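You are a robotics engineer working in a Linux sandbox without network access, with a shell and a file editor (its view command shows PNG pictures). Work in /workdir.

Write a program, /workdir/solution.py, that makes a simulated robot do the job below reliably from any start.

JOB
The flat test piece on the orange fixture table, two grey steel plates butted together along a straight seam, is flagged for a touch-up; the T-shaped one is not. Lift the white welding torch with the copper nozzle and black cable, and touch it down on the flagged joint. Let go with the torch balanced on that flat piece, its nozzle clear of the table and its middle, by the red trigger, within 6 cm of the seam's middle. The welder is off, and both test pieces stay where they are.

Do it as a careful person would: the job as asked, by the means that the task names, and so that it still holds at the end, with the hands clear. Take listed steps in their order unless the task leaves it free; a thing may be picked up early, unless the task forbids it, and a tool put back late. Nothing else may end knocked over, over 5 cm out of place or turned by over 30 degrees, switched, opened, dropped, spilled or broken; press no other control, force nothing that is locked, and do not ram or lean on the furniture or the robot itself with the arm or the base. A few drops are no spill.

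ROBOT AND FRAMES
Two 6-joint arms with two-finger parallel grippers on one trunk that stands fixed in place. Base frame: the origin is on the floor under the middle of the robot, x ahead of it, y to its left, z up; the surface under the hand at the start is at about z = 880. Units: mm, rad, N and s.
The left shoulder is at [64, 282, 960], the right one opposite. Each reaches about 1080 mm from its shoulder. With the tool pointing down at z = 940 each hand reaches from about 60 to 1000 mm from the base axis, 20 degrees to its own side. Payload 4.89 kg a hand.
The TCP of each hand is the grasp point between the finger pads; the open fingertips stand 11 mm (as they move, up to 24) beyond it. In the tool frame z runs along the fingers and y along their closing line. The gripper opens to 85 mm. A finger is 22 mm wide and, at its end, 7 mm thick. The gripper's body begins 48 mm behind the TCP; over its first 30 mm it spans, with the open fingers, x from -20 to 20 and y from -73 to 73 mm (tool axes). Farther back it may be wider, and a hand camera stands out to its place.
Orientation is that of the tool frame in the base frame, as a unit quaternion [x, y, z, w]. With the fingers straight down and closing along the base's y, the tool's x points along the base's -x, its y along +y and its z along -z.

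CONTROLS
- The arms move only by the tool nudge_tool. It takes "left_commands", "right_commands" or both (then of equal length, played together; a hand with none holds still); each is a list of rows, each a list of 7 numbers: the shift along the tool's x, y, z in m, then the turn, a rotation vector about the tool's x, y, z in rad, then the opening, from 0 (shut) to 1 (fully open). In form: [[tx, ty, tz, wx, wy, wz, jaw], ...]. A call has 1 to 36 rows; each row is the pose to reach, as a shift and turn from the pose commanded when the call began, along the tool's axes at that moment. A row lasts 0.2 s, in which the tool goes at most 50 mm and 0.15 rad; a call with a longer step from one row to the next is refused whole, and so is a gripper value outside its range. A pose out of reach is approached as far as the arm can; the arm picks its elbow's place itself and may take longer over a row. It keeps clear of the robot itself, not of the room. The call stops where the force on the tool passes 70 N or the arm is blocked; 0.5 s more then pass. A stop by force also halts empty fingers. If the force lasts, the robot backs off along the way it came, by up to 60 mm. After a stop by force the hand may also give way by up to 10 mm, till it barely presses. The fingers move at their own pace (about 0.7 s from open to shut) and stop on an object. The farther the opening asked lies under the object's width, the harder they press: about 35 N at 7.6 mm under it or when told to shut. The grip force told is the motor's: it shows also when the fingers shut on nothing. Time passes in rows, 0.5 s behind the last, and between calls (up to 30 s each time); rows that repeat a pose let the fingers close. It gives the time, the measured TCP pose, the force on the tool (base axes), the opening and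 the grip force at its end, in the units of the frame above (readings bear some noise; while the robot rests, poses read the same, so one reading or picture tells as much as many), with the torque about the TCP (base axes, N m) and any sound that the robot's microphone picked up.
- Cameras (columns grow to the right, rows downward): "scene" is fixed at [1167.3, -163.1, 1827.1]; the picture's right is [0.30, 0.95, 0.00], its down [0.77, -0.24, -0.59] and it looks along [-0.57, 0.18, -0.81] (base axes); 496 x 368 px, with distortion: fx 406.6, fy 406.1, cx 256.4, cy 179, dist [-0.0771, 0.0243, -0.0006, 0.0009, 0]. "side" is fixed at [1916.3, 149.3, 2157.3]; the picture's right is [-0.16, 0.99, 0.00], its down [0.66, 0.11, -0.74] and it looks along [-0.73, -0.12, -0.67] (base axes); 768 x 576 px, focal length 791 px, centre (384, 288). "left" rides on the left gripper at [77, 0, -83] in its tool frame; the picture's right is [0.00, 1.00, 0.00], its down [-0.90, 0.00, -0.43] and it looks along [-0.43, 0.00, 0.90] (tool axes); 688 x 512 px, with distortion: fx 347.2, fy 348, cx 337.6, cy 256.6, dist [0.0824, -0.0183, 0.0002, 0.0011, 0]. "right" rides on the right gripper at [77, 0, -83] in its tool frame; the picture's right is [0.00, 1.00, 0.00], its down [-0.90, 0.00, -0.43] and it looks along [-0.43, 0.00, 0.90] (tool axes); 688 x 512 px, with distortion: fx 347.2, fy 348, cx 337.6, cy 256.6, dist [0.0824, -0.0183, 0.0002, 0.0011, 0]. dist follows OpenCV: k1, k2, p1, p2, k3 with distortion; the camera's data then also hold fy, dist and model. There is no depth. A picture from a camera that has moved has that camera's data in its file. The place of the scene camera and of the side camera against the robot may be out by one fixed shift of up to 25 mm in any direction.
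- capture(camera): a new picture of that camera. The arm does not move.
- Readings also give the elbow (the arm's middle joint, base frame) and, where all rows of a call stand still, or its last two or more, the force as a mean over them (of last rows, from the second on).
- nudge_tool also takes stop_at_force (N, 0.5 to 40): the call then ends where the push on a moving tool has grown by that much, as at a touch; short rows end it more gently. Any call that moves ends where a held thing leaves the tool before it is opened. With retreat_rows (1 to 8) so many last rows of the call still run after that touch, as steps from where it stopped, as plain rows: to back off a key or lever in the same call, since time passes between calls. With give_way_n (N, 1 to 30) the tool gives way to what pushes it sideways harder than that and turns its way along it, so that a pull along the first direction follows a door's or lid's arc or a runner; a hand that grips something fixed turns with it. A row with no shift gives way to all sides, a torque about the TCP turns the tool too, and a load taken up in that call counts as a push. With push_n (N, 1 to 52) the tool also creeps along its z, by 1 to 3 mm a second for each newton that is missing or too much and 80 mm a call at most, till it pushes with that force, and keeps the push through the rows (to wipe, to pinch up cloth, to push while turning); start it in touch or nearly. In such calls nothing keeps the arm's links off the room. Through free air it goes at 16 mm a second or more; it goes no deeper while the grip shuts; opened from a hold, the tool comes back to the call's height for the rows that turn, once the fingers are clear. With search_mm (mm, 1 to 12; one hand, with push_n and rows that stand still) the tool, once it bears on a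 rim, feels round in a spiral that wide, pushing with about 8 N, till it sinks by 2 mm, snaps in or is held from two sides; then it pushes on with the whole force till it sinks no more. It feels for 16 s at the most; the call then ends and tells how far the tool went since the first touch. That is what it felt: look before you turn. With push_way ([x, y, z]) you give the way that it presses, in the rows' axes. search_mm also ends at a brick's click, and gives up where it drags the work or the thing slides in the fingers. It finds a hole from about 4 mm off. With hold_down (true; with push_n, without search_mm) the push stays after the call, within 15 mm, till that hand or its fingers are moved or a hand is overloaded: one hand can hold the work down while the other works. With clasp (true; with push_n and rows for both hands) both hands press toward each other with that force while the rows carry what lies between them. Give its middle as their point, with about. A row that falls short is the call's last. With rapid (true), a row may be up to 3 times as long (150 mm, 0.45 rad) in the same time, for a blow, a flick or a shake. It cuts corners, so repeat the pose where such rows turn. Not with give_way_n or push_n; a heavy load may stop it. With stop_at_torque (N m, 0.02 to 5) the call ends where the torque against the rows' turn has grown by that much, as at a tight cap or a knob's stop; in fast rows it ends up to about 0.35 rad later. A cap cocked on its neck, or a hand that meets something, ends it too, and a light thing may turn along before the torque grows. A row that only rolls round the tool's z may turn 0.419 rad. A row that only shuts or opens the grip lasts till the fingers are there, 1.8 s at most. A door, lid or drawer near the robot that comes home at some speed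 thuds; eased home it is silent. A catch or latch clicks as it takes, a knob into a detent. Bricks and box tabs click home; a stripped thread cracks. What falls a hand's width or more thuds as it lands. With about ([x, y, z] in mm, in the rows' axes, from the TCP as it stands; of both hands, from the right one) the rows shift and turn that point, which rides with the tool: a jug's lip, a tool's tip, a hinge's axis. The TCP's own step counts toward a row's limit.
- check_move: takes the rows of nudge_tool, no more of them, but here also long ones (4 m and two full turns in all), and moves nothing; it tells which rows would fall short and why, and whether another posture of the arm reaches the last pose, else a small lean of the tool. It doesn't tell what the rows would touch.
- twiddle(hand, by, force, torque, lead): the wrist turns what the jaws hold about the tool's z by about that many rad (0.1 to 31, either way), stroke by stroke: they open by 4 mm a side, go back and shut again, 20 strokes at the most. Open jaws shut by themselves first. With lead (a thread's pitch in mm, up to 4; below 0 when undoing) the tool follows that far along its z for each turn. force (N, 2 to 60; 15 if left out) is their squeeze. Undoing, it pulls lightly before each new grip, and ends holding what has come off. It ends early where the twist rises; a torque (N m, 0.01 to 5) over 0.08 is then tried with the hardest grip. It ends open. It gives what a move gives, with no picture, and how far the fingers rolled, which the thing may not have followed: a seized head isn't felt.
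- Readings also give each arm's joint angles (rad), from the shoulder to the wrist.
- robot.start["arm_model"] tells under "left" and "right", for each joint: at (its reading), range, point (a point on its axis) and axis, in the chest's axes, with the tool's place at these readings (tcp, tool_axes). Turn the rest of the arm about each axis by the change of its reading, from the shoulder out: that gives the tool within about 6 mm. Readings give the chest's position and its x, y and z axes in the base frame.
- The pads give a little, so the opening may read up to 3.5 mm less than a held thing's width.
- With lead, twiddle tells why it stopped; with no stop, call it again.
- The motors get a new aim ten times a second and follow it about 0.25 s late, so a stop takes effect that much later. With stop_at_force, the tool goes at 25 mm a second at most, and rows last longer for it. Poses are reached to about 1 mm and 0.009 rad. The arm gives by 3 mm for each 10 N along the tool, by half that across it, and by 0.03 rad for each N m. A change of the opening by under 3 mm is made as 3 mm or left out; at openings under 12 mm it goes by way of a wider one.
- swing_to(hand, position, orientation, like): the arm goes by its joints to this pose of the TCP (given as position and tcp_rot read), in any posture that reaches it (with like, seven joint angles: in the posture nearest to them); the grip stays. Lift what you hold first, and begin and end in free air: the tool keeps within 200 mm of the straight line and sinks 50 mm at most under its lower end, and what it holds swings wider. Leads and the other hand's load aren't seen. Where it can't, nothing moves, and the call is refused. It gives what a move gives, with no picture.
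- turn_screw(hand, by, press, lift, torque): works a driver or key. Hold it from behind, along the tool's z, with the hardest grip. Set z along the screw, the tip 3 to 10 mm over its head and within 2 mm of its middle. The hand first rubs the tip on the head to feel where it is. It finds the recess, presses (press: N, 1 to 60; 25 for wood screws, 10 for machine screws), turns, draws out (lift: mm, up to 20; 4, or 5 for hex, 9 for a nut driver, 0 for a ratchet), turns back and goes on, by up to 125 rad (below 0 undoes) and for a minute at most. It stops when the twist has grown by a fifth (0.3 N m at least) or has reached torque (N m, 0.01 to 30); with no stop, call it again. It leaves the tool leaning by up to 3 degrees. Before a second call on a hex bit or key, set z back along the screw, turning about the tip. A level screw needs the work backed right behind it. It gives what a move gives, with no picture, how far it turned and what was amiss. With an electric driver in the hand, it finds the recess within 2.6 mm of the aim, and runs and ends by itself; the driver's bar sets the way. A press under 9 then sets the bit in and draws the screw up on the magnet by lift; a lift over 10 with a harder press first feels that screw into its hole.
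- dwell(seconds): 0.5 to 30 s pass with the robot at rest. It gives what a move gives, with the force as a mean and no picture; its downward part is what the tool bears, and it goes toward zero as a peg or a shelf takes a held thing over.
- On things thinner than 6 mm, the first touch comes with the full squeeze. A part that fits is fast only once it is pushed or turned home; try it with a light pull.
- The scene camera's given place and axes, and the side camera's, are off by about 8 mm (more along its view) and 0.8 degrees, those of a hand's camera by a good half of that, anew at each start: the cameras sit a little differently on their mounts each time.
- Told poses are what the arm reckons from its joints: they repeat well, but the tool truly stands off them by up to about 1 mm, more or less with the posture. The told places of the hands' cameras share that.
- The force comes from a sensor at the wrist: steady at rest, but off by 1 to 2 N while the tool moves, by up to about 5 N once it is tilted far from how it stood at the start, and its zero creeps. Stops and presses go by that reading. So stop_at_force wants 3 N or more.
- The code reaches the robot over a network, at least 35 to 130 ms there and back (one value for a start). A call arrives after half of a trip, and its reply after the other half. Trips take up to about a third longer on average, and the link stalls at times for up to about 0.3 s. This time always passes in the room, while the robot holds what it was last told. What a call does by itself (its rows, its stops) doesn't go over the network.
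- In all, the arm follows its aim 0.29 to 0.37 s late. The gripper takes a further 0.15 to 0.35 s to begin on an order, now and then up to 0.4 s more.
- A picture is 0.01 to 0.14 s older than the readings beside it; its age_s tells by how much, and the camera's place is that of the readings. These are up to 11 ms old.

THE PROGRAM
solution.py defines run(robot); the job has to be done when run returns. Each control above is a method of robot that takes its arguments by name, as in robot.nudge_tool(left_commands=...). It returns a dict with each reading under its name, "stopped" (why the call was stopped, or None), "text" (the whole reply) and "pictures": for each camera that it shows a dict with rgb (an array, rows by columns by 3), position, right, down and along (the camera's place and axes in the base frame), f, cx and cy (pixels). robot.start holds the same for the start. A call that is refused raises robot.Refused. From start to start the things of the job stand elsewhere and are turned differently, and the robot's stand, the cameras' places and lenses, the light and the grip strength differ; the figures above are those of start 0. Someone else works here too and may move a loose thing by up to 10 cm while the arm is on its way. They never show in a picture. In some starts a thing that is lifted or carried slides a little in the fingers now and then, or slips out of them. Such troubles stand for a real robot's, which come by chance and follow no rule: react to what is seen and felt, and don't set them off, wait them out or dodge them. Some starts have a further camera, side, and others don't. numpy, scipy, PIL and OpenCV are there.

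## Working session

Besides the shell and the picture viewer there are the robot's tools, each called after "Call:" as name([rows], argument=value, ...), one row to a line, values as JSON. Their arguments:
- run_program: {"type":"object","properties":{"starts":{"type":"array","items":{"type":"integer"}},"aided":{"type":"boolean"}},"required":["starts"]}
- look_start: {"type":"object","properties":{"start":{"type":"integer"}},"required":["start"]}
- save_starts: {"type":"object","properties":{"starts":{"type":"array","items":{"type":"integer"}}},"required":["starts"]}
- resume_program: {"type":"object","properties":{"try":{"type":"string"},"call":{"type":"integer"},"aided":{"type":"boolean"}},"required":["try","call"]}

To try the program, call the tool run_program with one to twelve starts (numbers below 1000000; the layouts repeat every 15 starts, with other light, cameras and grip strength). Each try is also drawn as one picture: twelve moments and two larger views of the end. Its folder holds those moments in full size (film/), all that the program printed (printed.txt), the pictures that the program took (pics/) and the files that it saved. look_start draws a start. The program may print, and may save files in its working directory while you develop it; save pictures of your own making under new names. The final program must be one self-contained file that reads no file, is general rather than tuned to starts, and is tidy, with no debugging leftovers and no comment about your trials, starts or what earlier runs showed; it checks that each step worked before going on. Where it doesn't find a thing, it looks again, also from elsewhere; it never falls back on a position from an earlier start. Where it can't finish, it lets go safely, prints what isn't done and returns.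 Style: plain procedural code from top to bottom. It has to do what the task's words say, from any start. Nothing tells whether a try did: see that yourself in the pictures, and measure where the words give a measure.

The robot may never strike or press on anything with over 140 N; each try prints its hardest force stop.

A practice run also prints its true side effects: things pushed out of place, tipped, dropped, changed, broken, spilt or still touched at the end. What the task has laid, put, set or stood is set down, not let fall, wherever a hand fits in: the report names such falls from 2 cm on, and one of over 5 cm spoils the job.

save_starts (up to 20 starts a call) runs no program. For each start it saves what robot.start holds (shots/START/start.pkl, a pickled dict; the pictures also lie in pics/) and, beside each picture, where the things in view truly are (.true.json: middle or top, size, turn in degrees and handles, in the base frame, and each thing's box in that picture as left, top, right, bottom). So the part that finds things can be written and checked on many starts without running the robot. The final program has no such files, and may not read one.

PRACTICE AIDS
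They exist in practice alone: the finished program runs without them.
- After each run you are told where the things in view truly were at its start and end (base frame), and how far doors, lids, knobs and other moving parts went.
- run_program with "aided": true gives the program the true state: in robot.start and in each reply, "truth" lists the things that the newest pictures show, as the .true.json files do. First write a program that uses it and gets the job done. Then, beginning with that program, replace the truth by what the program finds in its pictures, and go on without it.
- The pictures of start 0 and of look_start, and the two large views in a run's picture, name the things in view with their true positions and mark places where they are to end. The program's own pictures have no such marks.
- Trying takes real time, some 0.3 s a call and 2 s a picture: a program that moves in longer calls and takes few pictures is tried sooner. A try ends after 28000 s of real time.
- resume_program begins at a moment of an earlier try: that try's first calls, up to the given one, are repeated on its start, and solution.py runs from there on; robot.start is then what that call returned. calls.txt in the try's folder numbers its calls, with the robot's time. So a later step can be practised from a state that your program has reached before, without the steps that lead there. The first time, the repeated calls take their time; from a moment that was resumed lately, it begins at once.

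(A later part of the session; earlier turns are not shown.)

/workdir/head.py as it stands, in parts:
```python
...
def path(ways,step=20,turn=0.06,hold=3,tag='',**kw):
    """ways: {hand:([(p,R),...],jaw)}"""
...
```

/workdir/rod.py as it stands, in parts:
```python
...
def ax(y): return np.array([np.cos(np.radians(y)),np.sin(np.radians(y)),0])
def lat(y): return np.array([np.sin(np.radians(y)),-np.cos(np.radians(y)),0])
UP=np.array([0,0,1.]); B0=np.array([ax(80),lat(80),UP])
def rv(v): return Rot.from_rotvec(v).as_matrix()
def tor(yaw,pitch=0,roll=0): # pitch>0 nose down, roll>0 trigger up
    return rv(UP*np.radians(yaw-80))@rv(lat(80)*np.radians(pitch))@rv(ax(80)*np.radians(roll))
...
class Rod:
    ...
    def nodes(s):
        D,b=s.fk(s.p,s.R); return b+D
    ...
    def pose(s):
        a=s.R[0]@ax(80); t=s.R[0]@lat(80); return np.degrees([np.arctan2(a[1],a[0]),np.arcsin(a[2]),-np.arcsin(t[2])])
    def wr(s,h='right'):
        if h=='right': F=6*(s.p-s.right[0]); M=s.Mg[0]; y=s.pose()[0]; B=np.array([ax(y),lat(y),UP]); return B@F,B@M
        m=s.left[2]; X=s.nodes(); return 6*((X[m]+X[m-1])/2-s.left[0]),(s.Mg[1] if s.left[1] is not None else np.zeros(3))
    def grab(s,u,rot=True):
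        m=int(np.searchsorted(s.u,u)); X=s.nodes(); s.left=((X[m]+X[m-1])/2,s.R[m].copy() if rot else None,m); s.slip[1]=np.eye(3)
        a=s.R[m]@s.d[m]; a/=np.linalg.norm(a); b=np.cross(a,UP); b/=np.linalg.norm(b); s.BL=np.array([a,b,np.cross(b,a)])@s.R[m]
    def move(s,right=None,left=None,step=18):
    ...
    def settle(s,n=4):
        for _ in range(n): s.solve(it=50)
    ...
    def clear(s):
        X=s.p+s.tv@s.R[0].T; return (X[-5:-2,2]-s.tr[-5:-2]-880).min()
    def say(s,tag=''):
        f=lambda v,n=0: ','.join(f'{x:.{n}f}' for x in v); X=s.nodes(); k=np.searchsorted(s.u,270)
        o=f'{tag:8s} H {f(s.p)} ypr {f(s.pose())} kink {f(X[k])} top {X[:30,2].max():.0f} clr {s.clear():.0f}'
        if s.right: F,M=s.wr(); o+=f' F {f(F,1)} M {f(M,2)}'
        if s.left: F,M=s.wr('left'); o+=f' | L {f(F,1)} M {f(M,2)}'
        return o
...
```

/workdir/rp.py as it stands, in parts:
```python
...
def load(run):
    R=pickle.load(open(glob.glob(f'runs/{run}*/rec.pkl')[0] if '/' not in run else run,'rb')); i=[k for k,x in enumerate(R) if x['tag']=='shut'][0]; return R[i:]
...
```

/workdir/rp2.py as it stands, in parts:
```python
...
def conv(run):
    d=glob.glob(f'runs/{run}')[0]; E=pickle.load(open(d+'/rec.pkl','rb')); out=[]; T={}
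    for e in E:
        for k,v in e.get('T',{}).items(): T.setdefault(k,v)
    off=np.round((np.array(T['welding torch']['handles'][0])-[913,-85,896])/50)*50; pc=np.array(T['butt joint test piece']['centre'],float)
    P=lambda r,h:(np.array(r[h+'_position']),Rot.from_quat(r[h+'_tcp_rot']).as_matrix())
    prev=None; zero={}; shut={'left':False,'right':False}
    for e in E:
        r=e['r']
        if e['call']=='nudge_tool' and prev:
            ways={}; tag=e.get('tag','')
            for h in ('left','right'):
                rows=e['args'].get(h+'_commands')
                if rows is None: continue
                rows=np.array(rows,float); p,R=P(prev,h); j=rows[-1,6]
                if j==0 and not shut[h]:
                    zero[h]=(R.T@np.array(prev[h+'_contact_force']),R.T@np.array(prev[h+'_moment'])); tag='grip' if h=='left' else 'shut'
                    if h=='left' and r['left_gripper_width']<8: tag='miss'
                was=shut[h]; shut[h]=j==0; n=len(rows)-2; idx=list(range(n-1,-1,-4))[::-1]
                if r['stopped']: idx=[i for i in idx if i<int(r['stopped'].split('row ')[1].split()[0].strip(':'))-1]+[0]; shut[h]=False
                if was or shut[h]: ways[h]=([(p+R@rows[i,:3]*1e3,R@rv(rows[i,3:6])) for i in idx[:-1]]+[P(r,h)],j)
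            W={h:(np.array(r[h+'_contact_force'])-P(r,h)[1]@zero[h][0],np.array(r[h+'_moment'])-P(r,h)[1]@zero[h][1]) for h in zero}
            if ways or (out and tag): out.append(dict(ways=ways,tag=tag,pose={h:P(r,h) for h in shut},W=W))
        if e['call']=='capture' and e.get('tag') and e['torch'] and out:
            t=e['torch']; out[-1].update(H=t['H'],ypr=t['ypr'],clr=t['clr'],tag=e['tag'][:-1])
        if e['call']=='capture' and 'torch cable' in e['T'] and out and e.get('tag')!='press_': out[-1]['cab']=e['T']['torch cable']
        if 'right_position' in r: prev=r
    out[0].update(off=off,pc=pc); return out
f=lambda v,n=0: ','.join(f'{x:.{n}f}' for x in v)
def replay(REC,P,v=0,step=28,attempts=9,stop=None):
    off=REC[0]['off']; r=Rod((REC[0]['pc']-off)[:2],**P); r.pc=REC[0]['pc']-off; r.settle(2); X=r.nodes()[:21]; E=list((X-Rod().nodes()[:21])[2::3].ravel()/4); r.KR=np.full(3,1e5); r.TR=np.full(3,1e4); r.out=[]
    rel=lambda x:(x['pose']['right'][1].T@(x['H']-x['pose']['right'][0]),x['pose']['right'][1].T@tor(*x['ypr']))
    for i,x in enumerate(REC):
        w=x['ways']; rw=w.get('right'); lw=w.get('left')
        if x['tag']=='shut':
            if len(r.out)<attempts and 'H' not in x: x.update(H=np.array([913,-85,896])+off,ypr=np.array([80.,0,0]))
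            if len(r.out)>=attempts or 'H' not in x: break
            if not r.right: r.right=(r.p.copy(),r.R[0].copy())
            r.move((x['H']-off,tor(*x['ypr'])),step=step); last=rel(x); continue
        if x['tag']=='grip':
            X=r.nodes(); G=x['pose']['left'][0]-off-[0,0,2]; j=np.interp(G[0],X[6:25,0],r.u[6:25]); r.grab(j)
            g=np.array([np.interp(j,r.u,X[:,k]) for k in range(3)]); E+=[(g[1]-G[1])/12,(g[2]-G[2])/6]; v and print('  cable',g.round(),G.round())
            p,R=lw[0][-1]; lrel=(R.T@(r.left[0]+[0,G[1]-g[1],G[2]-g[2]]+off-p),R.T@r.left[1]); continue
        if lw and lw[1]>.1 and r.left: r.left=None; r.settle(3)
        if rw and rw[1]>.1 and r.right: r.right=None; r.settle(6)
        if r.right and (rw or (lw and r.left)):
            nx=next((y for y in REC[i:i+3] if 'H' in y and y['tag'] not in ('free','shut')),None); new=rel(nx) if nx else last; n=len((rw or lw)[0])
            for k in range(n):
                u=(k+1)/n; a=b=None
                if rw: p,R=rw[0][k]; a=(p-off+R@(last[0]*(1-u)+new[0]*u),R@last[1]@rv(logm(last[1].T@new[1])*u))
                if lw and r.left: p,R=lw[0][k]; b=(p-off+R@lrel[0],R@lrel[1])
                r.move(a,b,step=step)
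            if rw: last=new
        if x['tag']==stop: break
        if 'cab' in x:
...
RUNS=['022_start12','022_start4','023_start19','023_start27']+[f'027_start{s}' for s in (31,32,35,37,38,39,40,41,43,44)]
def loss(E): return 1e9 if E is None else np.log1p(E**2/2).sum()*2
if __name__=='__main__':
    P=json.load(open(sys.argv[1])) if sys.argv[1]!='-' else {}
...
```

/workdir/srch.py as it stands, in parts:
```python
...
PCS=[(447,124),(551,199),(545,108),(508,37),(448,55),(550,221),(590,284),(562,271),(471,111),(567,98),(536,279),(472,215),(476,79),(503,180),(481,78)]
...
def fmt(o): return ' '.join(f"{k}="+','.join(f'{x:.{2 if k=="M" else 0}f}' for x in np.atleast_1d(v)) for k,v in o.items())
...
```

View /tmp/a.png

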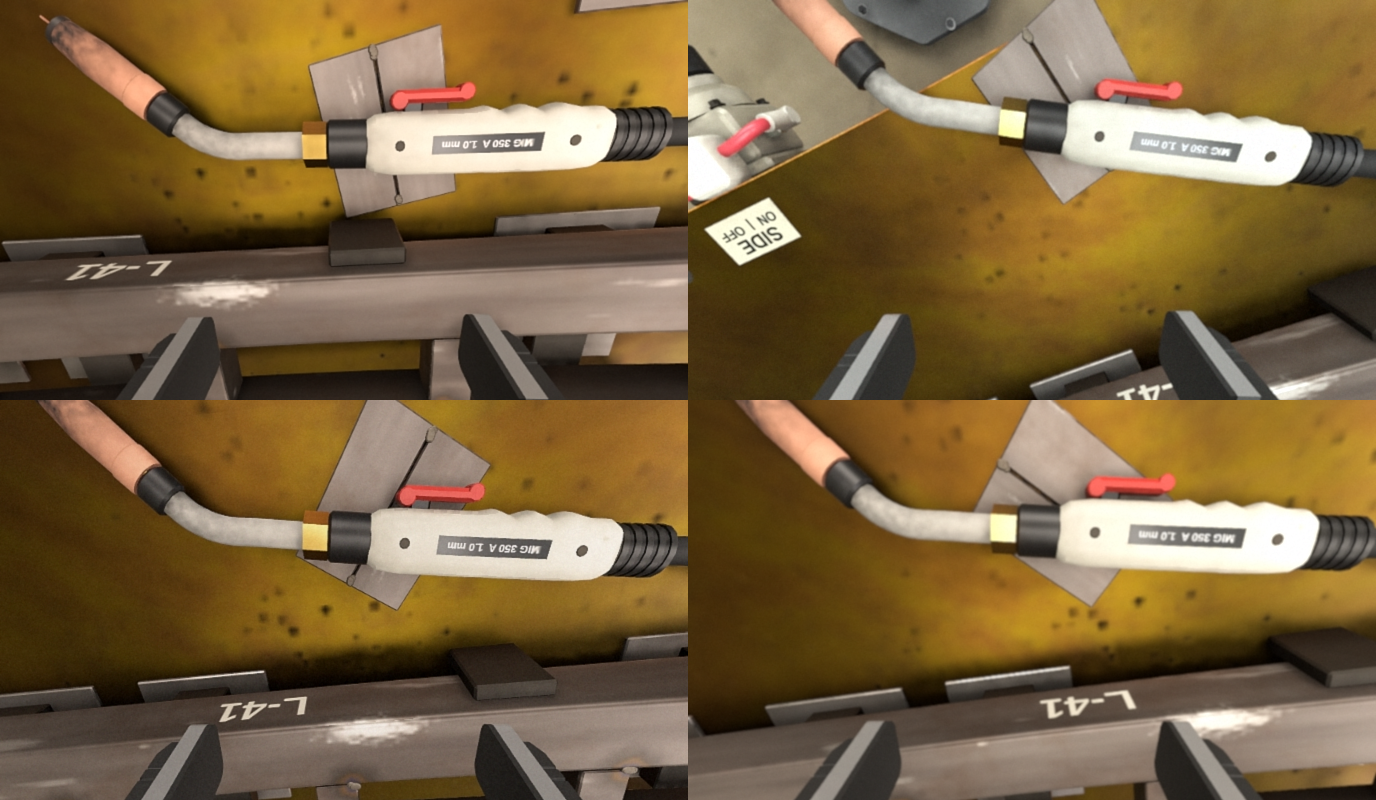

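```bash
sleep 570; cat /workdir/fit3.txt
```

```text
2732.878924382067 2087
```

```bash
cat /workdir/fit3.txt; top -bn1 | head -12
```

```text
2732.878924382067 2087
0 0 2137 {'k0': 208000.0, 'k1': 149000.0, 'k2': 120000.0, 'k3': 104000.0, 'k4': 137000.0, 'k5': 103000.0, 'g0': 1.67, 'g1': 1.95, 'w': 0.00193, 'mu': 0.627, 'mut': 0.551, 'hw': 3.5, 'tf': 3.59, 'ke': 169000.0, 'ls': 307.0, 'lt': 851.0, 'ly': 1480.0, 'kly': 4330.0, 'klp': 8430.0, 'm': 10.5, 'sc': -41.7, 'tc': -5.07, 'xe': 1320.0, 'zb': 391.0, 'z1': -0.315, 'z2': 2.73, 'z3': 1.52, 'z4': -0.823, 'z5': -0.692, 'z6': -0.0824, 'x1': 0.849, 'x2': 0.882, 'x3': -4.83, 'y4': -2.0, 'y5': -0.376, 'y6': 0.332, 'fx1': 8.81, 'fx2': -20.9, 'fx3': 3.86, 'fy1': -0.521, 'fy2': -11.3, 'fy3': -6.7, 'zp': -0.0288}
top - 22:32:17 up  4:34,  0 users,  load average: 2.02, 2.01, 1.63
Tasks: 83 total, 3 running, 80 sleep, 0 d-sleep, 0 stopped, 0 zombie
%Cpu(s):100.0 us,  0.0 sy,  0.0 ni,  0.0 id,  0.0 wa,  0.0 hi,  0.0 si,  0.0 st 
MiB Mem :   3984.7 total,   3519.9 free,    435.0 used,    252.6 buff/cache     
MiB Swap:      0.0 total,      0.0 free,      0.0 used.   3549.7 avail Mem 

  PID USER      PR  NI    VIRT    RES    SHR S  %CPU  %MEM     TIME+ COMMAND
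 5185 agent     20   0  305036  62872  14844 R  98.5   1.5  21:08.03 python3.13
 5186 agent     20   0  305112  62972  14844 R  98.5   1.5  20:43.86 python3.13
    1 root      10 -10   66104  13940   9996 S   0.0   0.3   0:37.24 process_a+
    2 root      20   0       0      0      0 S   0.0   0.0   0:00.00 kthreadd
    3 root      20   0       0      0      0 S   0.0   0.0   0:00.00 pool_work+
```

```bash
sleep 575
```

```text
(no output)
```

```bash
sleep 575
```

```text
(no output)
```

```bash
sleep 575
```

```text
(no output)
```

```bash
sleep 575
```

```text
(no output)
```

```bash
sleep 500; cd /workdir; cut -c1-12 fit3.txt; tail -1 fit3.txt; python3 rp2.py par3.json
```

```text
2732.8789243
0 0 2137 {'k
1 3 2030 {'k
2 2 2004 {'k
3 5 2007 {'k
4 4 1997 {'k
4 4 1997 {'k0': 206000.0, 'k1': 139000.0, 'k2': 133000.0, 'k3': 124000.0, 'k4': 134000.0, 'k5': 104000.0, 'g0': 1.68, 'g1': 1.93, 'w': 0.00174, 'mu': 0.716, 'mut': 0.549, 'hw': 2.46, 'tf': 2.47, 'ke': 131000.0, 'ls': 319.0, 'lt': 687.0, 'ly': 1450.0, 'kly': 4580.0, 'klp': 4710.0, 'm': 10.2, 'sc': -46.2, 'tc': -7.38, 'xe': 1320.0, 'zb': 387.0, 'z1': -0.553, 'z2': -1.15, 'z3': 2.7, 'z4': -4.17, 'z5': 0.621, 'z6': -2.22, 'x1': 2.01, 'x2': -0.0541, 'x3': -5.14, 'y4': -2.52, 'y5': -0.794, 'y6': 1.26, 'fx1': 6.83, 'fx2': -15.4, 'fx3': 4.03, 'fy1': -2.48, 'fy2': -14.3, 'fy3': -14.1, 'zp': 3.35}
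022_start12 0.71 2s 
022_start4 0.79 2s 
023_start19 0.88 3s 61.1,0.5,0.8 c12 <> 58.8,2.0,0.0 c8
023_start27 1.03 3s 66.6,0.2,-3.9 c10 <> 64.4,3.0,0.0 c5
027_start31 0.92 3s 80.1,-2.0,-15.3 c7 <> 80.7,0.6,-3.4 c10
027_start32 0.98 5s 78.3,0.6,-8.9 c4 <> 78.4,1.0,-9.8 c3 | 77.9,-1.2,-15.5 c4 <> 77.4,0.1,-16.9 c-1
027_start35 0.90 3s 80.3,-1.2,-12.9 c6 <> 80.7,2.2,-0.6 c7
027_start37 0.85 4s 83.0,0.3,-10.1 c3 <> 83.8,1.9,-2.3 c7
027_start38 0.76 3s 63.4,0.8,-6.1 c6 <> 61.9,3.3,0.0 c4
027_start39 0.96 5s 83.0,-0.6,-11.8 c5 <> 83.1,0.4,-11.0 c4 | 83.0,-3.8,-19.6 c8 <> 81.8,-1.6,-22.3 c1
027_start40 0.90 3s 79.2,-0.6,-10.9 c6 <> 79.5,2.0,0.0 c8
027_start41 0.99 3s 65.8,-0.6,-9.3 c7 <> 65.1,1.2,-1.7 c9
027_start43 1.26 5s 70.4,-1.2,-14.3 c5 <> 64.6,4.1,-3.4 c-2 | 70.6,-0.5,-12.9 c4 <> 70.1,0.9,-3.4 c9
027_start44 1.21 4s 66.6,0.3,-5.4 c8 <> 61.0,4.0,-5.7 c-3 | 66.1,0.4,-8.4 c5 <> 63.9,1.4,-8.0 c3
```

```bash
cd /workdir; pkill -f fit3.py; python3 - <<'E'
s=open('rp2.py').read()
s=s.replace("        if rw and rw[1]>.1 and r.right: r.right=None; r.settle(6)","        if rw and rw[1]>.1 and r.right:\n            if keep is not None: keep.append((copy.deepcopy(r),next((y for y in REC[i:] if y['tag']=='free' and 'H' in y),None),off))\n            r.right=None; r.settle(6)")
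s=s.replace("stop=None):","stop=None,keep=None):")
s=s.replace("        if e['call']=='capture' and e.get('tag') and e['torch'] and out:\n            t=e['torch']; out[-1].update(H=t['H'],ypr=t['ypr'],clr=t['clr'],tag=e['tag'][:-1])","        if e['call']=='capture' and e.get('tag') and e['torch'] and out:\n            t=e['torch']; out[-1].update(H=t['H'],ypr=t['ypr'],clr=t['clr'],tag=e['tag'][:-1].replace('end','free'))")
open('rp2.py','w').write(s)
E
cat > /tmp/t.py <<'E'
import sys; sys.path.insert(0,'/workdir')
from rp2 import *
from multiprocessing import Pool
P=json.load(open('par3.json')); K=[]
for r in RUNS: replay(conv(r),P,keep=K)
K=[k for k in K if k[1]]
def go(a):
    hw,mut,sc,tc=a; out=[]
    for r,x,off in K:
        r=copy.deepcopy(r); r.P['mut']=mut; r.c[0]=np.array([sc,tc,0])@B0; T=r.tv@B0.T; T[:-5,1]=np.sign(T[:-5,1])*hw; r.tv=T@B0; r.tr[:-5]=16; r.right=None; r.settle(8); out.append(np.r_[r.pose()-x['ypr'],r.clear()-x['clr']])
    out=np.array(out); return a,f(out.mean(0),1),f(out.std(0),1)
with Pool(2) as p:
    for x in p.map(go,[(hw,mut,sc,tc) for hw in (3,6,9) for mut in (.2,.35,.55) for sc,tc in ((-46,-7),(-52,-7))]): print(*x)
E
python3 /tmp/t.py
```

```text
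(3, 0.2, -46, -7) 1.6,-2.2,-3.4,2.6 2.3,1.2,5.2,4.7
(3, 0.2, -52, -7) 1.7,-2.0,-3.5,1.8 2.3,1.2,5.2,4.8
(3, 0.35, -46, -7) 1.7,-2.2,-3.4,2.6 2.2,1.2,5.2,4.7
(3, 0.35, -52, -7) 1.7,-2.0,-3.4,1.8 2.2,1.2,5.2,4.8
(3, 0.55, -46, -7) 1.7,-2.2,-3.3,2.7 2.2,1.2,5.3,4.7
(3, 0.55, -52, -7) 1.7,-2.0,-3.4,1.9 2.2,1.2,5.2,4.8
(6, 0.2, -46, -7) 1.8,-2.2,-1.2,5.0 2.2,1.2,4.8,4.3
(6, 0.2, -52, -7) 1.8,-1.9,-1.2,4.1 2.2,1.2,4.8,4.3
(6, 0.35, -46, -7) 1.8,-2.2,-1.2,4.9 2.2,1.2,4.9,4.3
(6, 0.35, -52, -7) 1.8,-1.9,-1.2,4.1 2.2,1.2,4.8,4.3
(6, 0.55, -46, -7) 1.9,-2.2,-1.1,5.0 2.2,1.2,4.9,4.3
(6, 0.55, -52, -7) 1.9,-1.9,-1.2,4.1 2.2,1.2,4.8,4.3
(9, 0.2, -46, -7) 2.0,-2.2,0.9,6.9 2.2,1.2,4.6,4.0
(9, 0.2, -52, -7) 2.0,-1.9,0.9,6.1 2.2,1.2,4.5,4.1
(9, 0.35, -46, -7) 2.0,-2.2,0.9,6.9 2.2,1.2,4.7,4.0
(9, 0.35, -52, -7) 2.0,-1.9,0.9,6.1 2.1,1.2,4.6,4.1
(9, 0.55, -46, -7) 2.1,-2.2,1.0,7.0 2.1,1.2,4.7,4.0
(9, 0.55, -52, -7) 2.1,-1.9,0.9,6.2 2.1,1.2,4.6,4.1
```

```bash
cd /workdir; cat > rs.py <<'E'
from rp2 import *
import io,contextlib,re
from multiprocessing import Pool
def one(a):
    run,P=a; b=io.StringIO()
    with contextlib.redirect_stdout(b): replay(conv(run),P,1,attempts=1)
    L=b.getvalue().split('\n'); o={}; N=lambda s:np.array(re.findall(r'-?\d+\.?\d*',s),float)
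    for i,l in enumerate(L):
        if l.startswith('      real'):
            tag=L[i-1].split()[0]; o[tag+' wrench']=N(L[i-1].split(' F ',1)[1])-N(l)
            if L[i-2].startswith('   cab'): o[tag+' cab']=N(L[i-2])[:4]*[8,8,8,4]
        if l.startswith('  cable'): v=N(l); o['cable']=v[:3]-v[3:]; o['stage cab']=N(L[i-3])[:4]*[8,8,8,4]
    return o
if __name__=='__main__':
    P=json.load(open(sys.argv[1]))
    with Pool(2) as p: O=p.map(one,[(r,P) for r in RUNS[2:]])
    for k in O[0]:
        A=np.array([o[k] for o in O if k in o]); n=2 if 'wrench' in k else 0; print(k,'mean',f(A.mean(0),n),'sd',f(A.std(0),n))
    print([round(o['Lup cab'][3]) for o in O])
E
python3 rs.py par3.json; python3 - <<'E'
import sys; sys.path.insert(0,'/workdir')
from rp2 import *
for run in RUNS:
  D=conv(run); s=''
  for x in D:
    if 'cab' in x and x['tag'] in('down','press','Lup'): c=x['cab']; C=np.array(c['corners'])-D[0]['off']; s+=f" {x['tag']} top {c['top_z']:.0f} cy {(c['centre']-D[0]['off'])[1]:.0f}"+(' k '+f(C[1])+' far '+f(C[0]) if x['tag']=='Lup' else '')
    if x['tag']=='free' and 'H' in x: s+=f" => {f(x['ypr'])} c{x['clr']:.0f}\n           "
  print(run[4:],f((D[0]['pc']-D[0]['off'])[:2]),s.rstrip())
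E
```

```text
stage wrench mean -1.59,-0.54,0.53,-0.04,0.01,0.05 sd 1.49,0.93,0.64,0.11,0.12,0.05
stage cab mean 13,9,6,7 sd 2,7,2,4
cable mean 0,21,5 sd 0,13,7
over wrench mean 0.61,-0.37,-0.51,0.09,-0.17,0.08,2.33,-1.77,-1.73,-0.25,0.77,0.02 sd 1.20,0.60,0.56,0.07,0.17,0.10,2.21,3.13,1.98,0.18,0.41,0.27
over cab mean 1,4,2,6 sd 5,8,6,12
down wrench mean -4.57,-1.30,-0.48,-0.08,0.09,-0.15,0.17,3.05,-0.77,0.26,-0.14,0.23 sd 1.88,0.86,3.18,0.07,0.14,0.08,1.97,2.08,3.32,0.24,0.35,0.24
down cab mean 3,5,-6,-7 sd 7,9,11,13
Lup wrench mean -1.21,-0.09,-8.63,0.04,0.20,0.06 sd 0.92,1.52,4.68,0.10,0.27,0.26
Lup cab mean 4,4,-3,-9 sd 6,14,13,29
[-36, -30, 32, -12, -17, 38, -6, -25, -8, 31, -66, -10]
start12 476,79  Lup top 1082 cy 337 k 703,403,1019 far 1375,485,748 => 60,4,-7 c-5
start4 448,55  Lup top 1050 cy 288 k 632,300,944 far 1374,456,730 => 53,5,-0 c-1
start19 448,55  down top 1018 cy 339 Lup top 1058 cy 332 k 691,377,989 far 1385,491,760 => 59,2,0 c8
start27 476,79  down top 1011 cy 353 Lup top 1067 cy 341 k 692,410,994 far 1382,489,757 => 64,3,0 c5
start31 551,199  down top 988 cy 438 Lup top 1014 cy 414 k 677,574,976 far 1422,498,737 => 81,1,-3 c10
start32 545,108  down top 1019 cy 373 Lup top 1080 cy 357 k 692,467,1005 far 1376,483,756 => 78,1,-10 c3
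            down top 1014 cy 378 Lup top 1120 cy 365 k 681,479,1002 far 1356,466,767 => 77,0,-17 c-1
start35 550,221  down top 1008 cy 442 Lup top 1061 cy 430 k 686,592,994 far 1409,483,736 => 81,2,-1 c7
start37 562,271  down top 1019 cy 476 Lup top 1013 cy 435 k 696,635,993 far 1434,481,715 => 84,2,-2 c7
start38 471,111  down top 1013 cy 360 Lup top 1065 cy 346 k 695,423,997 far 1387,490,755 => 62,3,0 c4
start39 567,98  down top 1026 cy 373 Lup top 1082 cy 357 k 691,469,1005 far 1372,481,756 => 83,0,-11 c4
            down top 1027 cy 387 Lup top 1109 cy 377 k 674,511,987 far 1358,463,774 => 82,-2,-22 c1
start40 536,279  down top 984 cy 474 Lup top 1051 cy 460 k 687,649,990 far 1412,493,738 => 79,2,0 c8
start41 472,215  press top 972 cy 430 Lup top 1006 cy 413 k 675,565,971 far 1428,502,741 => 65,1,-2 c9
start43 503,180  down top 1033 cy 394 Lup top 1109 cy 380 k 692,519,1007 far 1363,461,751 => 65,4,-3 c-2
            down top 1022 cy 420 Lup top 1029 cy 402 k 691,536,987 far 1417,495,722 => 70,1,-3 c9
start44 481,78  down top 1017 cy 351 Lup top 1068 cy 339 k 696,402,1001 far 1384,490,755 => 61,4,-6 c-3
            down top 1003 cy 356 Lup top 1084 cy 341 k 684,413,1004 far 1369,488,767 => 64,1,-8 c3
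```

```bash
cd /workdir; cat > s4.py <<'E'
from rod import *
import sys,pickle,json
from srch import PCS,fmt
OFF={i:(0,0) for i in (0,7,10,13)}; OFF.update({1:(-50,0),2:(0,-50),5:(0,-50),6:(0,-50),14:(0,-50),3:(0,-100),8:(0,-100),11:(0,-100),4:(-50,-100),9:(-50,-50),12:(50,-50)})
P=json.load(open(os.environ.get('PAR','par3.json'))); P.update(hw=6.)
ENS=[P,{**P,'mu':P['mu']*1.3,'w':P['w']*.9,'z6':P['z6']+6,'zb':P['zb']+15},{**P,'mu':P['mu']*.75,'xe':P['xe']-15}]
def stage(L,P):
    pc=PCS[L]; r=Rod(pc,**P); r.settle(); r.KR=np.full(3,1e5); r.TR=np.full(3,1e4); r.right=(r.p.copy(),r.R[0].copy()); r.off=np.r_[OFF[L],0.]
    for p,y,pi,ro in [((918,-85,938),82,8,2),((903,-85,1002),82,10,3),((835,-65,1033),55,4,6),((740,-35,1033),40,2,8),((600,20,1023),31,4,9),((410-max(r.off[0],0),max(30,40-r.off[1]),977),28.8,8,10)]: r.move((p,tor(y,pi,ro)),step=25)
    r.pc=np.r_[pc,888.]; return r
def low(r): return ((r.p+r.tv@r.R[0].T)[:,2]-r.tr-880)[:-5].min()
def val(r): return min(r.clear(),low(r)*2.5)
def margins(r):
    out=[]
    for k in range(3):
        q=copy.deepcopy(r)
        if k!=1: q.W[10]-=(1.3,0,.7)[k]; q.Wafter=q.W[::-1].cumsum()[::-1]-q.W
        if k==1: q.c[0]=q.c[0]+np.r_[0,-9,0]@B0
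        if k==2: q.P={**q.P,'mu':q.P['mu']*.6,'mut':.2}
        q.settle(4); out.append(val(q))
    return np.array(out)
X1=np.array([1.,0,0]); Y1=np.array([0,1.,0])
def reach(p,col,pitch): return max(0,np.hypot(p[0]-60,p[1]-col)-(922+4.3*(pitch-12)-.36*(p[2]-1000)))
def lay(r,q,v=False):
    r=copy.deepcopy(r); pc=r.pc; side=min(q['side'],593-pc[0]); Y=np.degrees(np.arccos((649-pc[0]-side)/355))+q['dY']; H0=r.p.copy(); Y0=29; l=q['l']; tb=lambda y:340*ax(y)+58*lat(y)
    X=r.nodes(); j=np.interp((H0+tb(Y0))[0]+l,X[6:25,0],r.u[6:25]); r.grab(j); G0,Q,m=r.left; l=G0[0]-(H0+tb(Y0))[0]
    a=Q@r.d[m]; ly0=np.degrees(np.arctan2(a[1],a[0]))
    def hand(y,p,t): return rv(UP*np.radians(y))@rv(-Y1*np.radians(p))@rv(X1*np.radians(t))@rv(-UP*np.radians(ly0))@Q
    H=pc+q['sc']*ax(Y)+side*lat(Y); O=np.array([H[0]+q['ox'],min(H[1]+q['oy'],420-r.off[1]),q['zo']-70]); lf=G0-H0-tb(Y0); lt=q['ko']*l*ax(q['phi'])+(q['dz']+15)*UP; pen=0
    for u in (1/3,2/3,1):
        sh=np.array([u,u,min(1,2.5*u)]); Hu=H0+(O-H0)*sh; Yu=Y0+(Y+q['oY']-Y0)*u; Gu=Hu+tb(Yu)+lf+(lt-lf)*sh
        r.move((Hu,tor(Yu,8+(q['dz']+15)/12*u,10)),(Gu,hand(ly0+(q['phi']+q['lo']-ly0)*u,q['lpo']*u,0)),step=28); pen+=reach(Gu+r.off,420,26+q['lpo']*u)
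    v and print(r.say('over'))
    pk=max(np.abs(r.wr()[1][2]),np.linalg.norm(r.wr('left')[0])/22)
    G=H+tb(Y)+l*q['k']*ax(q['phi2']); G[2]=q['gz']+25; H[2]=937; L=hand(q['phi2']+q['ly'],q['lp'],q['tw']); pen+=reach(G+r.off,420,26+q['lp'])
    r.move((H.copy(),tor(Y,7,10-q['ro'])),(G.copy(),L),step=25); H[2]=905; G[2]-=25
    r.move((H.copy(),tor(Y,0,10-q['ro'])),(G,L),step=15); v and print(r.say('down'),'G',G.round()); pk=max(pk,np.abs(r.wr()[1][2]),np.linalg.norm(r.wr('left')[0])/20)
    r.left=None; r.settle(3); F,M=r.wr(); v and print(r.say('Lrel')); pk=max(pk,abs(M[2]))
    r.right=None; r.settle(5)
    mid=r.p+r.R[0]@(np.array([-85.5,-29.6,0])@B0); I,Bx,N=r.con; X=r.nodes(); i=np.argmax(X[:,0]>1320)
    return dict(clr=val(r),mg=margins(r) if val(r)>1 else np.full(3,val(r)-4),dist=np.linalg.norm(mid-pc),ypr=r.pose(),Mz=M[2]*100,kink=X[10],top=X[:30,2].max(),beam=10*N[(I>0)&(Bx==1)].sum(),moved=np.linalg.norm(r.p-H),pk=pk*100,pen=pen,G=G,ye=np.interp(1320,X[i-1:i+1,0],X[i-1:i+1,1]))
Q0=dict(dY=7,sc=72,side=15,l=240,ox=-80,oy=90,oY=0,phi=12,ko=.97,dz=55,lo=0,lpo=0,zo=1090,phi2=0,k=1.,gz=982,ly=0,lp=-9,tw=0,ro=3)
RG=dict(dY=(-4,24),sc=(60,85),side=(0,25),l=(150,270),ox=(-150,30),oy=(-40,220),oY=(-15,15),phi=(-15,45),dz=(0,70),lo=(-20,35),lpo=(-15,20),zo=(1060,1130),phi2=(-20,35),k=(.85,1.15),gz=(950,1020),ly=(-25,30),lp=(-25,25),tw=(-50,50),ro=(-8,8))
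def score(o): return o['clr']*.2+o['mg'].min()*.4+o['mg'].mean()*.4-max(0,o['dist']-45)*.5-o['moved']*.15-max(0,o['pk']-110)*.1-max(0,o['ypr'][1])*.5-o['pen']*.15-max(0,o['top']-1000)*.03
ST={}
def ev(a):
    L,e,q=a
    if (L,e) not in ST: ST[L,e]=stage(L,ENS[e])
    try: return lay(ST[L,e],{**Q0,**q})
    except Exception as e: return None
if __name__=='__main__':
    from multiprocessing import Pool
    rng=np.random.default_rng(1)
    with Pool(2) as p:
        for L in map(int,sys.argv[1].split(',')):
            O=p.map(ev,[(L,e,Q0) for e in (0,1)]); print(L,PCS[L],'now',*[f'\n   {score(o):.1f} '+fmt(o) for o in O],flush=True)
            K=list(RG); lo,hi=np.array([RG[k] for k in K]).T; al=[]; X=rng.random((60,len(K)))
            for g in range(int(sys.argv[2])):
                Q=[dict(zip(K,lo+(hi-lo)*x)) for x in X]; O=p.map(ev,[(L,e,q) for q in Q for e in (0,1)]); al+=[((score(a)+score(b))/2,x,q,a,b) for x,q,a,b in zip(X,Q,O[::2],O[1::2]) if a and b]
                al.sort(key=lambda a:-a[0]); X=np.clip([np.mean([al[rng.integers(10)][1] for _ in range(2)],0)+rng.normal(0,.14,len(K)) for _ in range(30)],0,1)
            pickle.dump(al,open(f'/tmp/s4_{L}.pkl','wb'))
            for a in al[:1]: print(f'  {a[0]:.1f}',fmt({k:v*(100 if k=='k' else 1) for k,v in a[2].items()}),'\n   ->',fmt(a[3]),'\n   ->',fmt(a[4]),flush=True)
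            X=np.array([a[1] for a in al[:20]]); print(f'  top20 {al[19][0]:.1f}',' '.join(f'{k}={m*(100 if k=="k" else 1):.0f}±{s*(100 if k=="k" else 1):.0f}' for k,m,s in zip(K,lo+(hi-lo)*X.mean(0),(hi-lo)*X.std(0))),flush=True)
E
nohup python3 s4.py 13,2,14,7 14 > s4.txt 2>&1 &
sleep 570; cat s4.txt
```

```text
13 (503, 180) now 
   6.2 clr=12 mg=7,5,8 dist=25 ypr=72,-1,-7 Mz=-24 kink=706,547,978 top=1023 beam=30 moved=2 pk=83 pen=0 G=896,560,982 ye=497 
   2.2 clr=10 mg=7,3,2 dist=25 ypr=72,-1,-7 Mz=-35 kink=714,531,992 top=1053 beam=41 moved=3 pk=99 pen=0 G=903,560,982 ye=468
  11.7 dY=10 sc=80 side=15 l=229 ox=30 oy=126 oY=-13 phi=25 dz=29 lo=12 lpo=1 zo=1108 phi2=-6 k=114 gz=964 ly=-12 lp=-11 tw=-2 ro=1 
   -> clr=14 mg=12,11,11 dist=24 ypr=74,-1,-2 Mz=-47 kink=712,546,978 top=1005 beam=53 moved=4 pk=57 pen=0 G=909,549,964 ye=520 
   -> clr=15 mg=14,14,12 dist=24 ypr=74,-1,-0 Mz=-58 kink=715,545,976 top=993 beam=75 moved=3 pk=72 pen=4 G=917,548,964 ye=513
  top20 10.3 dY=7±1 sc=75±5 side=15±3 l=227±20 ox=-24±31 oy=77±49 oY=-7±4 phi=20±8 dz=37±11 lo=11±10 lpo=-2±7 zo=1106±11 phi2=-6±4 k=108±4 gz=957±8 ly=-18±7 lp=-14±7 tw=-2±18 ro=5±3
2 (545, 108) now 
   0.7 clr=7 mg=1,1,2 dist=24 ypr=79,-0,-8 Mz=-27 kink=716,467,1004 top=1051 beam=28 moved=3 pk=95 pen=0 G=890,507,982 ye=432 
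   3.8 clr=10 mg=8,4,5 dist=25 ypr=79,-1,-8 Mz=-30 kink=711,482,990 top=1051 beam=45 moved=2 pk=115 pen=0 G=898,507,982 ye=457
```

```bash
sleep 578
```

```text
(no output)
```

```bash
sleep 578
```

```text
(no output)
```

```bash
sleep 578; cat /workdir/s4.txt
```

```text
13 (503, 180) now 
   6.2 clr=12 mg=7,5,8 dist=25 ypr=72,-1,-7 Mz=-24 kink=706,547,978 top=1023 beam=30 moved=2 pk=83 pen=0 G=896,560,982 ye=497 
   2.2 clr=10 mg=7,3,2 dist=25 ypr=72,-1,-7 Mz=-35 kink=714,531,992 top=1053 beam=41 moved=3 pk=99 pen=0 G=903,560,982 ye=468
  11.7 dY=10 sc=80 side=15 l=229 ox=30 oy=126 oY=-13 phi=25 dz=29 lo=12 lpo=1 zo=1108 phi2=-6 k=114 gz=964 ly=-12 lp=-11 tw=-2 ro=1 
   -> clr=14 mg=12,11,11 dist=24 ypr=74,-1,-2 Mz=-47 kink=712,546,978 top=1005 beam=53 moved=4 pk=57 pen=0 G=909,549,964 ye=520 
   -> clr=15 mg=14,14,12 dist=24 ypr=74,-1,-0 Mz=-58 kink=715,545,976 top=993 beam=75 moved=3 pk=72 pen=4 G=917,548,964 ye=513
  top20 10.3 dY=7±1 sc=75±5 side=15±3 l=227±20 ox=-24±31 oy=77±49 oY=-7±4 phi=20±8 dz=37±11 lo=11±10 lpo=-2±7 zo=1106±11 phi2=-6±4 k=108±4 gz=957±8 ly=-18±7 lp=-14±7 tw=-2±18 ro=5±3
2 (545, 108) now 
   0.7 clr=7 mg=1,1,2 dist=24 ypr=79,-0,-8 Mz=-27 kink=716,467,1004 top=1051 beam=28 moved=3 pk=95 pen=0 G=890,507,982 ye=432 
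   3.8 clr=10 mg=8,4,5 dist=25 ypr=79,-1,-8 Mz=-30 kink=711,482,990 top=1051 beam=45 moved=2 pk=115 pen=0 G=898,507,982 ye=457
  10.7 dY=9 sc=79 side=10 l=213 ox=-1 oy=131 oY=-15 phi=25 dz=22 lo=19 lpo=20 zo=1102 phi2=-3 k=110 gz=971 ly=28 lp=-9 tw=24 ro=-5 
   -> clr=14 mg=14,9,12 dist=28 ypr=79,-1,-3 Mz=-50 kink=709,495,980 top=1014 beam=45 moved=4 pk=59 pen=0 G=899,505,971 ye=518 
   -> clr=15 mg=14,10,13 dist=29 ypr=79,-1,-2 Mz=-52 kink=710,495,980 top=1009 beam=44 moved=4 pk=75 pen=0 G=908,504,971 ye=507
  top20 8.9 dY=8±1 sc=76±3 side=11±6 l=225±26 ox=-12±23 oy=111±36 oY=-10±4 phi=31±7 dz=33±11 lo=13±10 lpo=6±5 zo=1113±12 phi2=-1±6 k=109±4 gz=982±9 ly=8±10 lp=-11±6 tw=23±17 ro=-2±2
14 (481, 78) now 
   1.5 clr=13 mg=5,9,-3 dist=26 ypr=68,-0,-1 Mz=-39 kink=719,412,993 top=1026 beam=33 moved=3 pk=83 pen=0 G=900,445,982 ye=426 
   3.9 clr=14 mg=13,12,-3 dist=26 ypr=69,-0,-0 Mz=-29 kink=717,416,985 top=1011 beam=43 moved=2 pk=109 pen=0 G=908,445,982 ye=421
  11.6 dY=3 sc=73 side=6 l=226 ox=-6 oy=107 oY=-7 phi=29 dz=44 lo=27 lpo=20 zo=1087 phi2=0 k=90 gz=954 ly=15 lp=-3 tw=17 ro=-5 
   -> clr=13 mg=12,7,13 dist=31 ypr=66,-0,-2 Mz=8 kink=706,442,976 top=1014 beam=18 moved=1 pk=94 pen=0 G=902,431,954 ye=508 
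   -> clr=15 mg=15,14,15 dist=32 ypr=69,-0,2 Mz=57 kink=713,426,968 top=989 beam=45 moved=3 pk=77 pen=0 G=910,431,954 ye=501
  top20 8.8 dY=4±1 sc=70±2 side=9±5 l=244±18 ox=2±27 oy=155±29 oY=-9±4 phi=36±6 dz=44±12 lo=14±6 lpo=17±4 zo=1102±9 phi2=11±5 k=95±3 gz=978±11 ly=4±8 lp=-2±10 tw=12±19 ro=-3±2
7 (562, 271) now 
   -2.2 clr=8 mg=4,3,-0 dist=24 ypr=83,-1,-11 Mz=-7 kink=709,646,987 top=1040 beam=39 moved=1 pk=145 pen=0 G=886,676,982 ye=496 
   -15.5 clr=5 mg=1,0,0 dist=24 ypr=83,-0,-11 Mz=-21 kink=723,614,1012 top=1057 beam=37 moved=1 pk=257 pen=0 G=894,676,982 ye=424
  6.0 dY=8 sc=83 side=2 l=266 ox=-57 oy=76 oY=-8 phi=-15 dz=29 lo=22 lpo=-1 zo=1092 phi2=22 k=88 gz=972 ly=-19 lp=14 tw=-50 ro=-5 
   -> clr=9 mg=8,6,7 dist=32 ypr=82,-2,-10 Mz=-10 kink=711,650,988 top=1037 beam=44 moved=3 pk=75 pen=0 G=878,773,972 ye=498 
   -> clr=9 mg=9,7,9 dist=32 ypr=82,-2,-10 Mz=-6 kink=709,654,984 top=1031 beam=47 moved=3 pk=98 pen=0 G=883,775,972 ye=491
  top20 4.6 dY=8±1 sc=79±4 side=12±5 l=263±8 ox=-34±27 oy=92±48 oY=-10±3 phi=-0±9 dz=33±10 lo=8±6 lpo=4±5 zo=1095±12 phi2=15±7 k=97±5 gz=981±15 ly=2±10 lp=5±6 tw=-24±13 ro=-5±2
```

```bash
cd /workdir && ls && cat mk.sh && wc -l m_*.py dev.py && cat m_top.py m_move.py
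```

```text
arms.py
conv.py
dev.py
dl.py
fit.py
fit2.py
fit2.txt
fit3.py
fit3.txt
head.py
head_old.py
kin.py
lib.py
log.txt
m_job.py
m_more.py
m_move.py
m_see.py
m_top.py
m_torch.py
map1.py
mk.sh
mos.py
par.json
par3.json
pics
rep14.py
rod.py
rod_old.py
rod_v1.py
rp.py
rp2.py
rs.py
runs
s2.py
s3.py
s3.txt
s4.py
s4.txt
shots
solution.py
srch.py
srch1.txt
start0
tab.py
tb.py
tp.py
tr.py
trest.py
tt.py
virt.py
x2.py
x_job.py
cat m_top.py m_move.py m_see.py m_torch.py m_more.py m_job.py dev.py > solution.py; python3 -c "import ast;ast.parse(open('solution.py').read())"
  276 m_job.py
   34 m_more.py
   71 m_move.py
   56 m_see.py
   20 m_top.py
   80 m_torch.py
   41 dev.py
  578 total
"""Lays the welding torch on the flat test piece: the right hand carries it, the left leads its cable."""
import cv2
import numpy as np
from scipy.ndimage import maximum_filter, median_filter
from scipy.spatial.transform import Rotation

# Lengths are in mm and angles in degrees, in the base frame.
UP = np.array([0.0, 0.0, 1.0])
TABLE = 880.0
CAMERA = np.array([77.0, 0.0, -83.0])   # a hand camera's place in the tool frame
PIECE = (100.0, 80.0)                   # a test piece along and across its seam
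PIECE_TOP = TABLE + 8
BEAM_WIDTH, BEAM_TOP = 120.0, TABLE + 70
GRIP_PITCH, CABLE_PITCH = 20.0, 26.0    # lean of the hands along the handle and along the cable
LEAD = 240.0                            # the left hand's place on the cable, behind its bend

now = {}                                # the robot's latest readings
unloaded = {'left': 0, 'right': 0}      # what each wrist read before its fingers shut


# ---------------------------------------------------------------- frames and motion

def ahead(yaw):
    return np.array([np.cos(np.radians(yaw)), np.sin(np.radians(yaw)), 0.0])


def aside(yaw):
    return ahead(yaw - 90)


def tool(yaw, pitch=0.0, roll=0.0):
    """Fingers down, closing across yaw; pitch swings their tips along yaw, roll to its right."""
    return Rotation.from_euler('ZXY', [yaw, -roll, 180 - pitch], degrees=True).as_matrix()


def pose(hand):
    return np.array(now[hand + '_position']), Rotation.from_quat(now[hand + '_tcp_rot']).as_matrix()


def force(hand):
    return np.array(now[hand + '_contact_force'])


def travel(robot, step=20.0, stop_at_force=None, **ways):
    """Each hand is given (waypoints, opening) and goes through its waypoints in step with the other."""
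    legs = {hand: [pose(hand)] + list(points) for hand, (points, _) in ways.items()}
    track = {hand: [] for hand in ways}
    for i in range(len(next(iter(legs.values()))) - 1):
        shift = {hand: np.asarray(leg[i + 1][0]) - leg[i][0] for hand, leg in legs.items()}
        turn = {hand: Rotation.from_matrix(leg[i][1].T @ leg[i + 1][1]) for hand, leg in legs.items()}
        count = 1 + int(max(max(np.linalg.norm(shift[h]), 330 * turn[h].magnitude()) for h in ways) / step)
        for hand, leg in legs.items():
            track[hand] += [(leg[i][0] + u * shift[hand], leg[i][1] @ (turn[hand] ** u).as_matrix())
                            for u in np.arange(1, count + 1) / count]
    options = {'stop_at_force': stop_at_force} if stop_at_force else {}
    for first in range(0, len(track[hand]), 33):
        for hand, (_, opening) in ways.items():
            origin, axes = pose(hand)
            rows = [[*(axes.T @ (p - origin) / 1000), *Rotation.from_matrix(axes.T @ r).as_rotvec(), opening]
                    for p, r in track[hand][first:first + 33]]
            options[hand + '_commands'] = np.array(rows + rows[-1:] * 2).tolist()
        now.update(robot.nudge_tool(**options))
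        if now['stopped']:
            raise RuntimeError('a move was stopped: ' + now['stopped'])
    for hand, leg in legs.items():
        if np.linalg.norm(pose(hand)[0] - leg[-1][0]) > 25:
            raise RuntimeError(f'the {hand} hand fell short of its aim')


def shift_hand(robot, hand, shift, opening, **options):
    position, axes = pose(hand)
    travel(robot, **{hand: ([(position + shift, axes)], opening)}, **options)


def set_jaws(robot, hand, opening):
    """Opens or shuts the fingers where they are and tells the width they come to."""
    now.update(robot.nudge_tool(**{hand + '_commands': [[0, 0, 0, 0, 0, 0, opening]] * 6}))
    return now[hand + '_gripper_width']


def snap(robot, hand):
    now.update(robot.capture(camera=hand))
    return now['pictures'][hand]


def look(robot, hand, eye, axes):
    """Brings the empty hand's camera to eye and takes a picture."""
    travel(robot, step=40, **{hand: ([(np.asarray(eye) - axes @ CAMERA, axes)], 1)})
    return snap(robot, hand)
```

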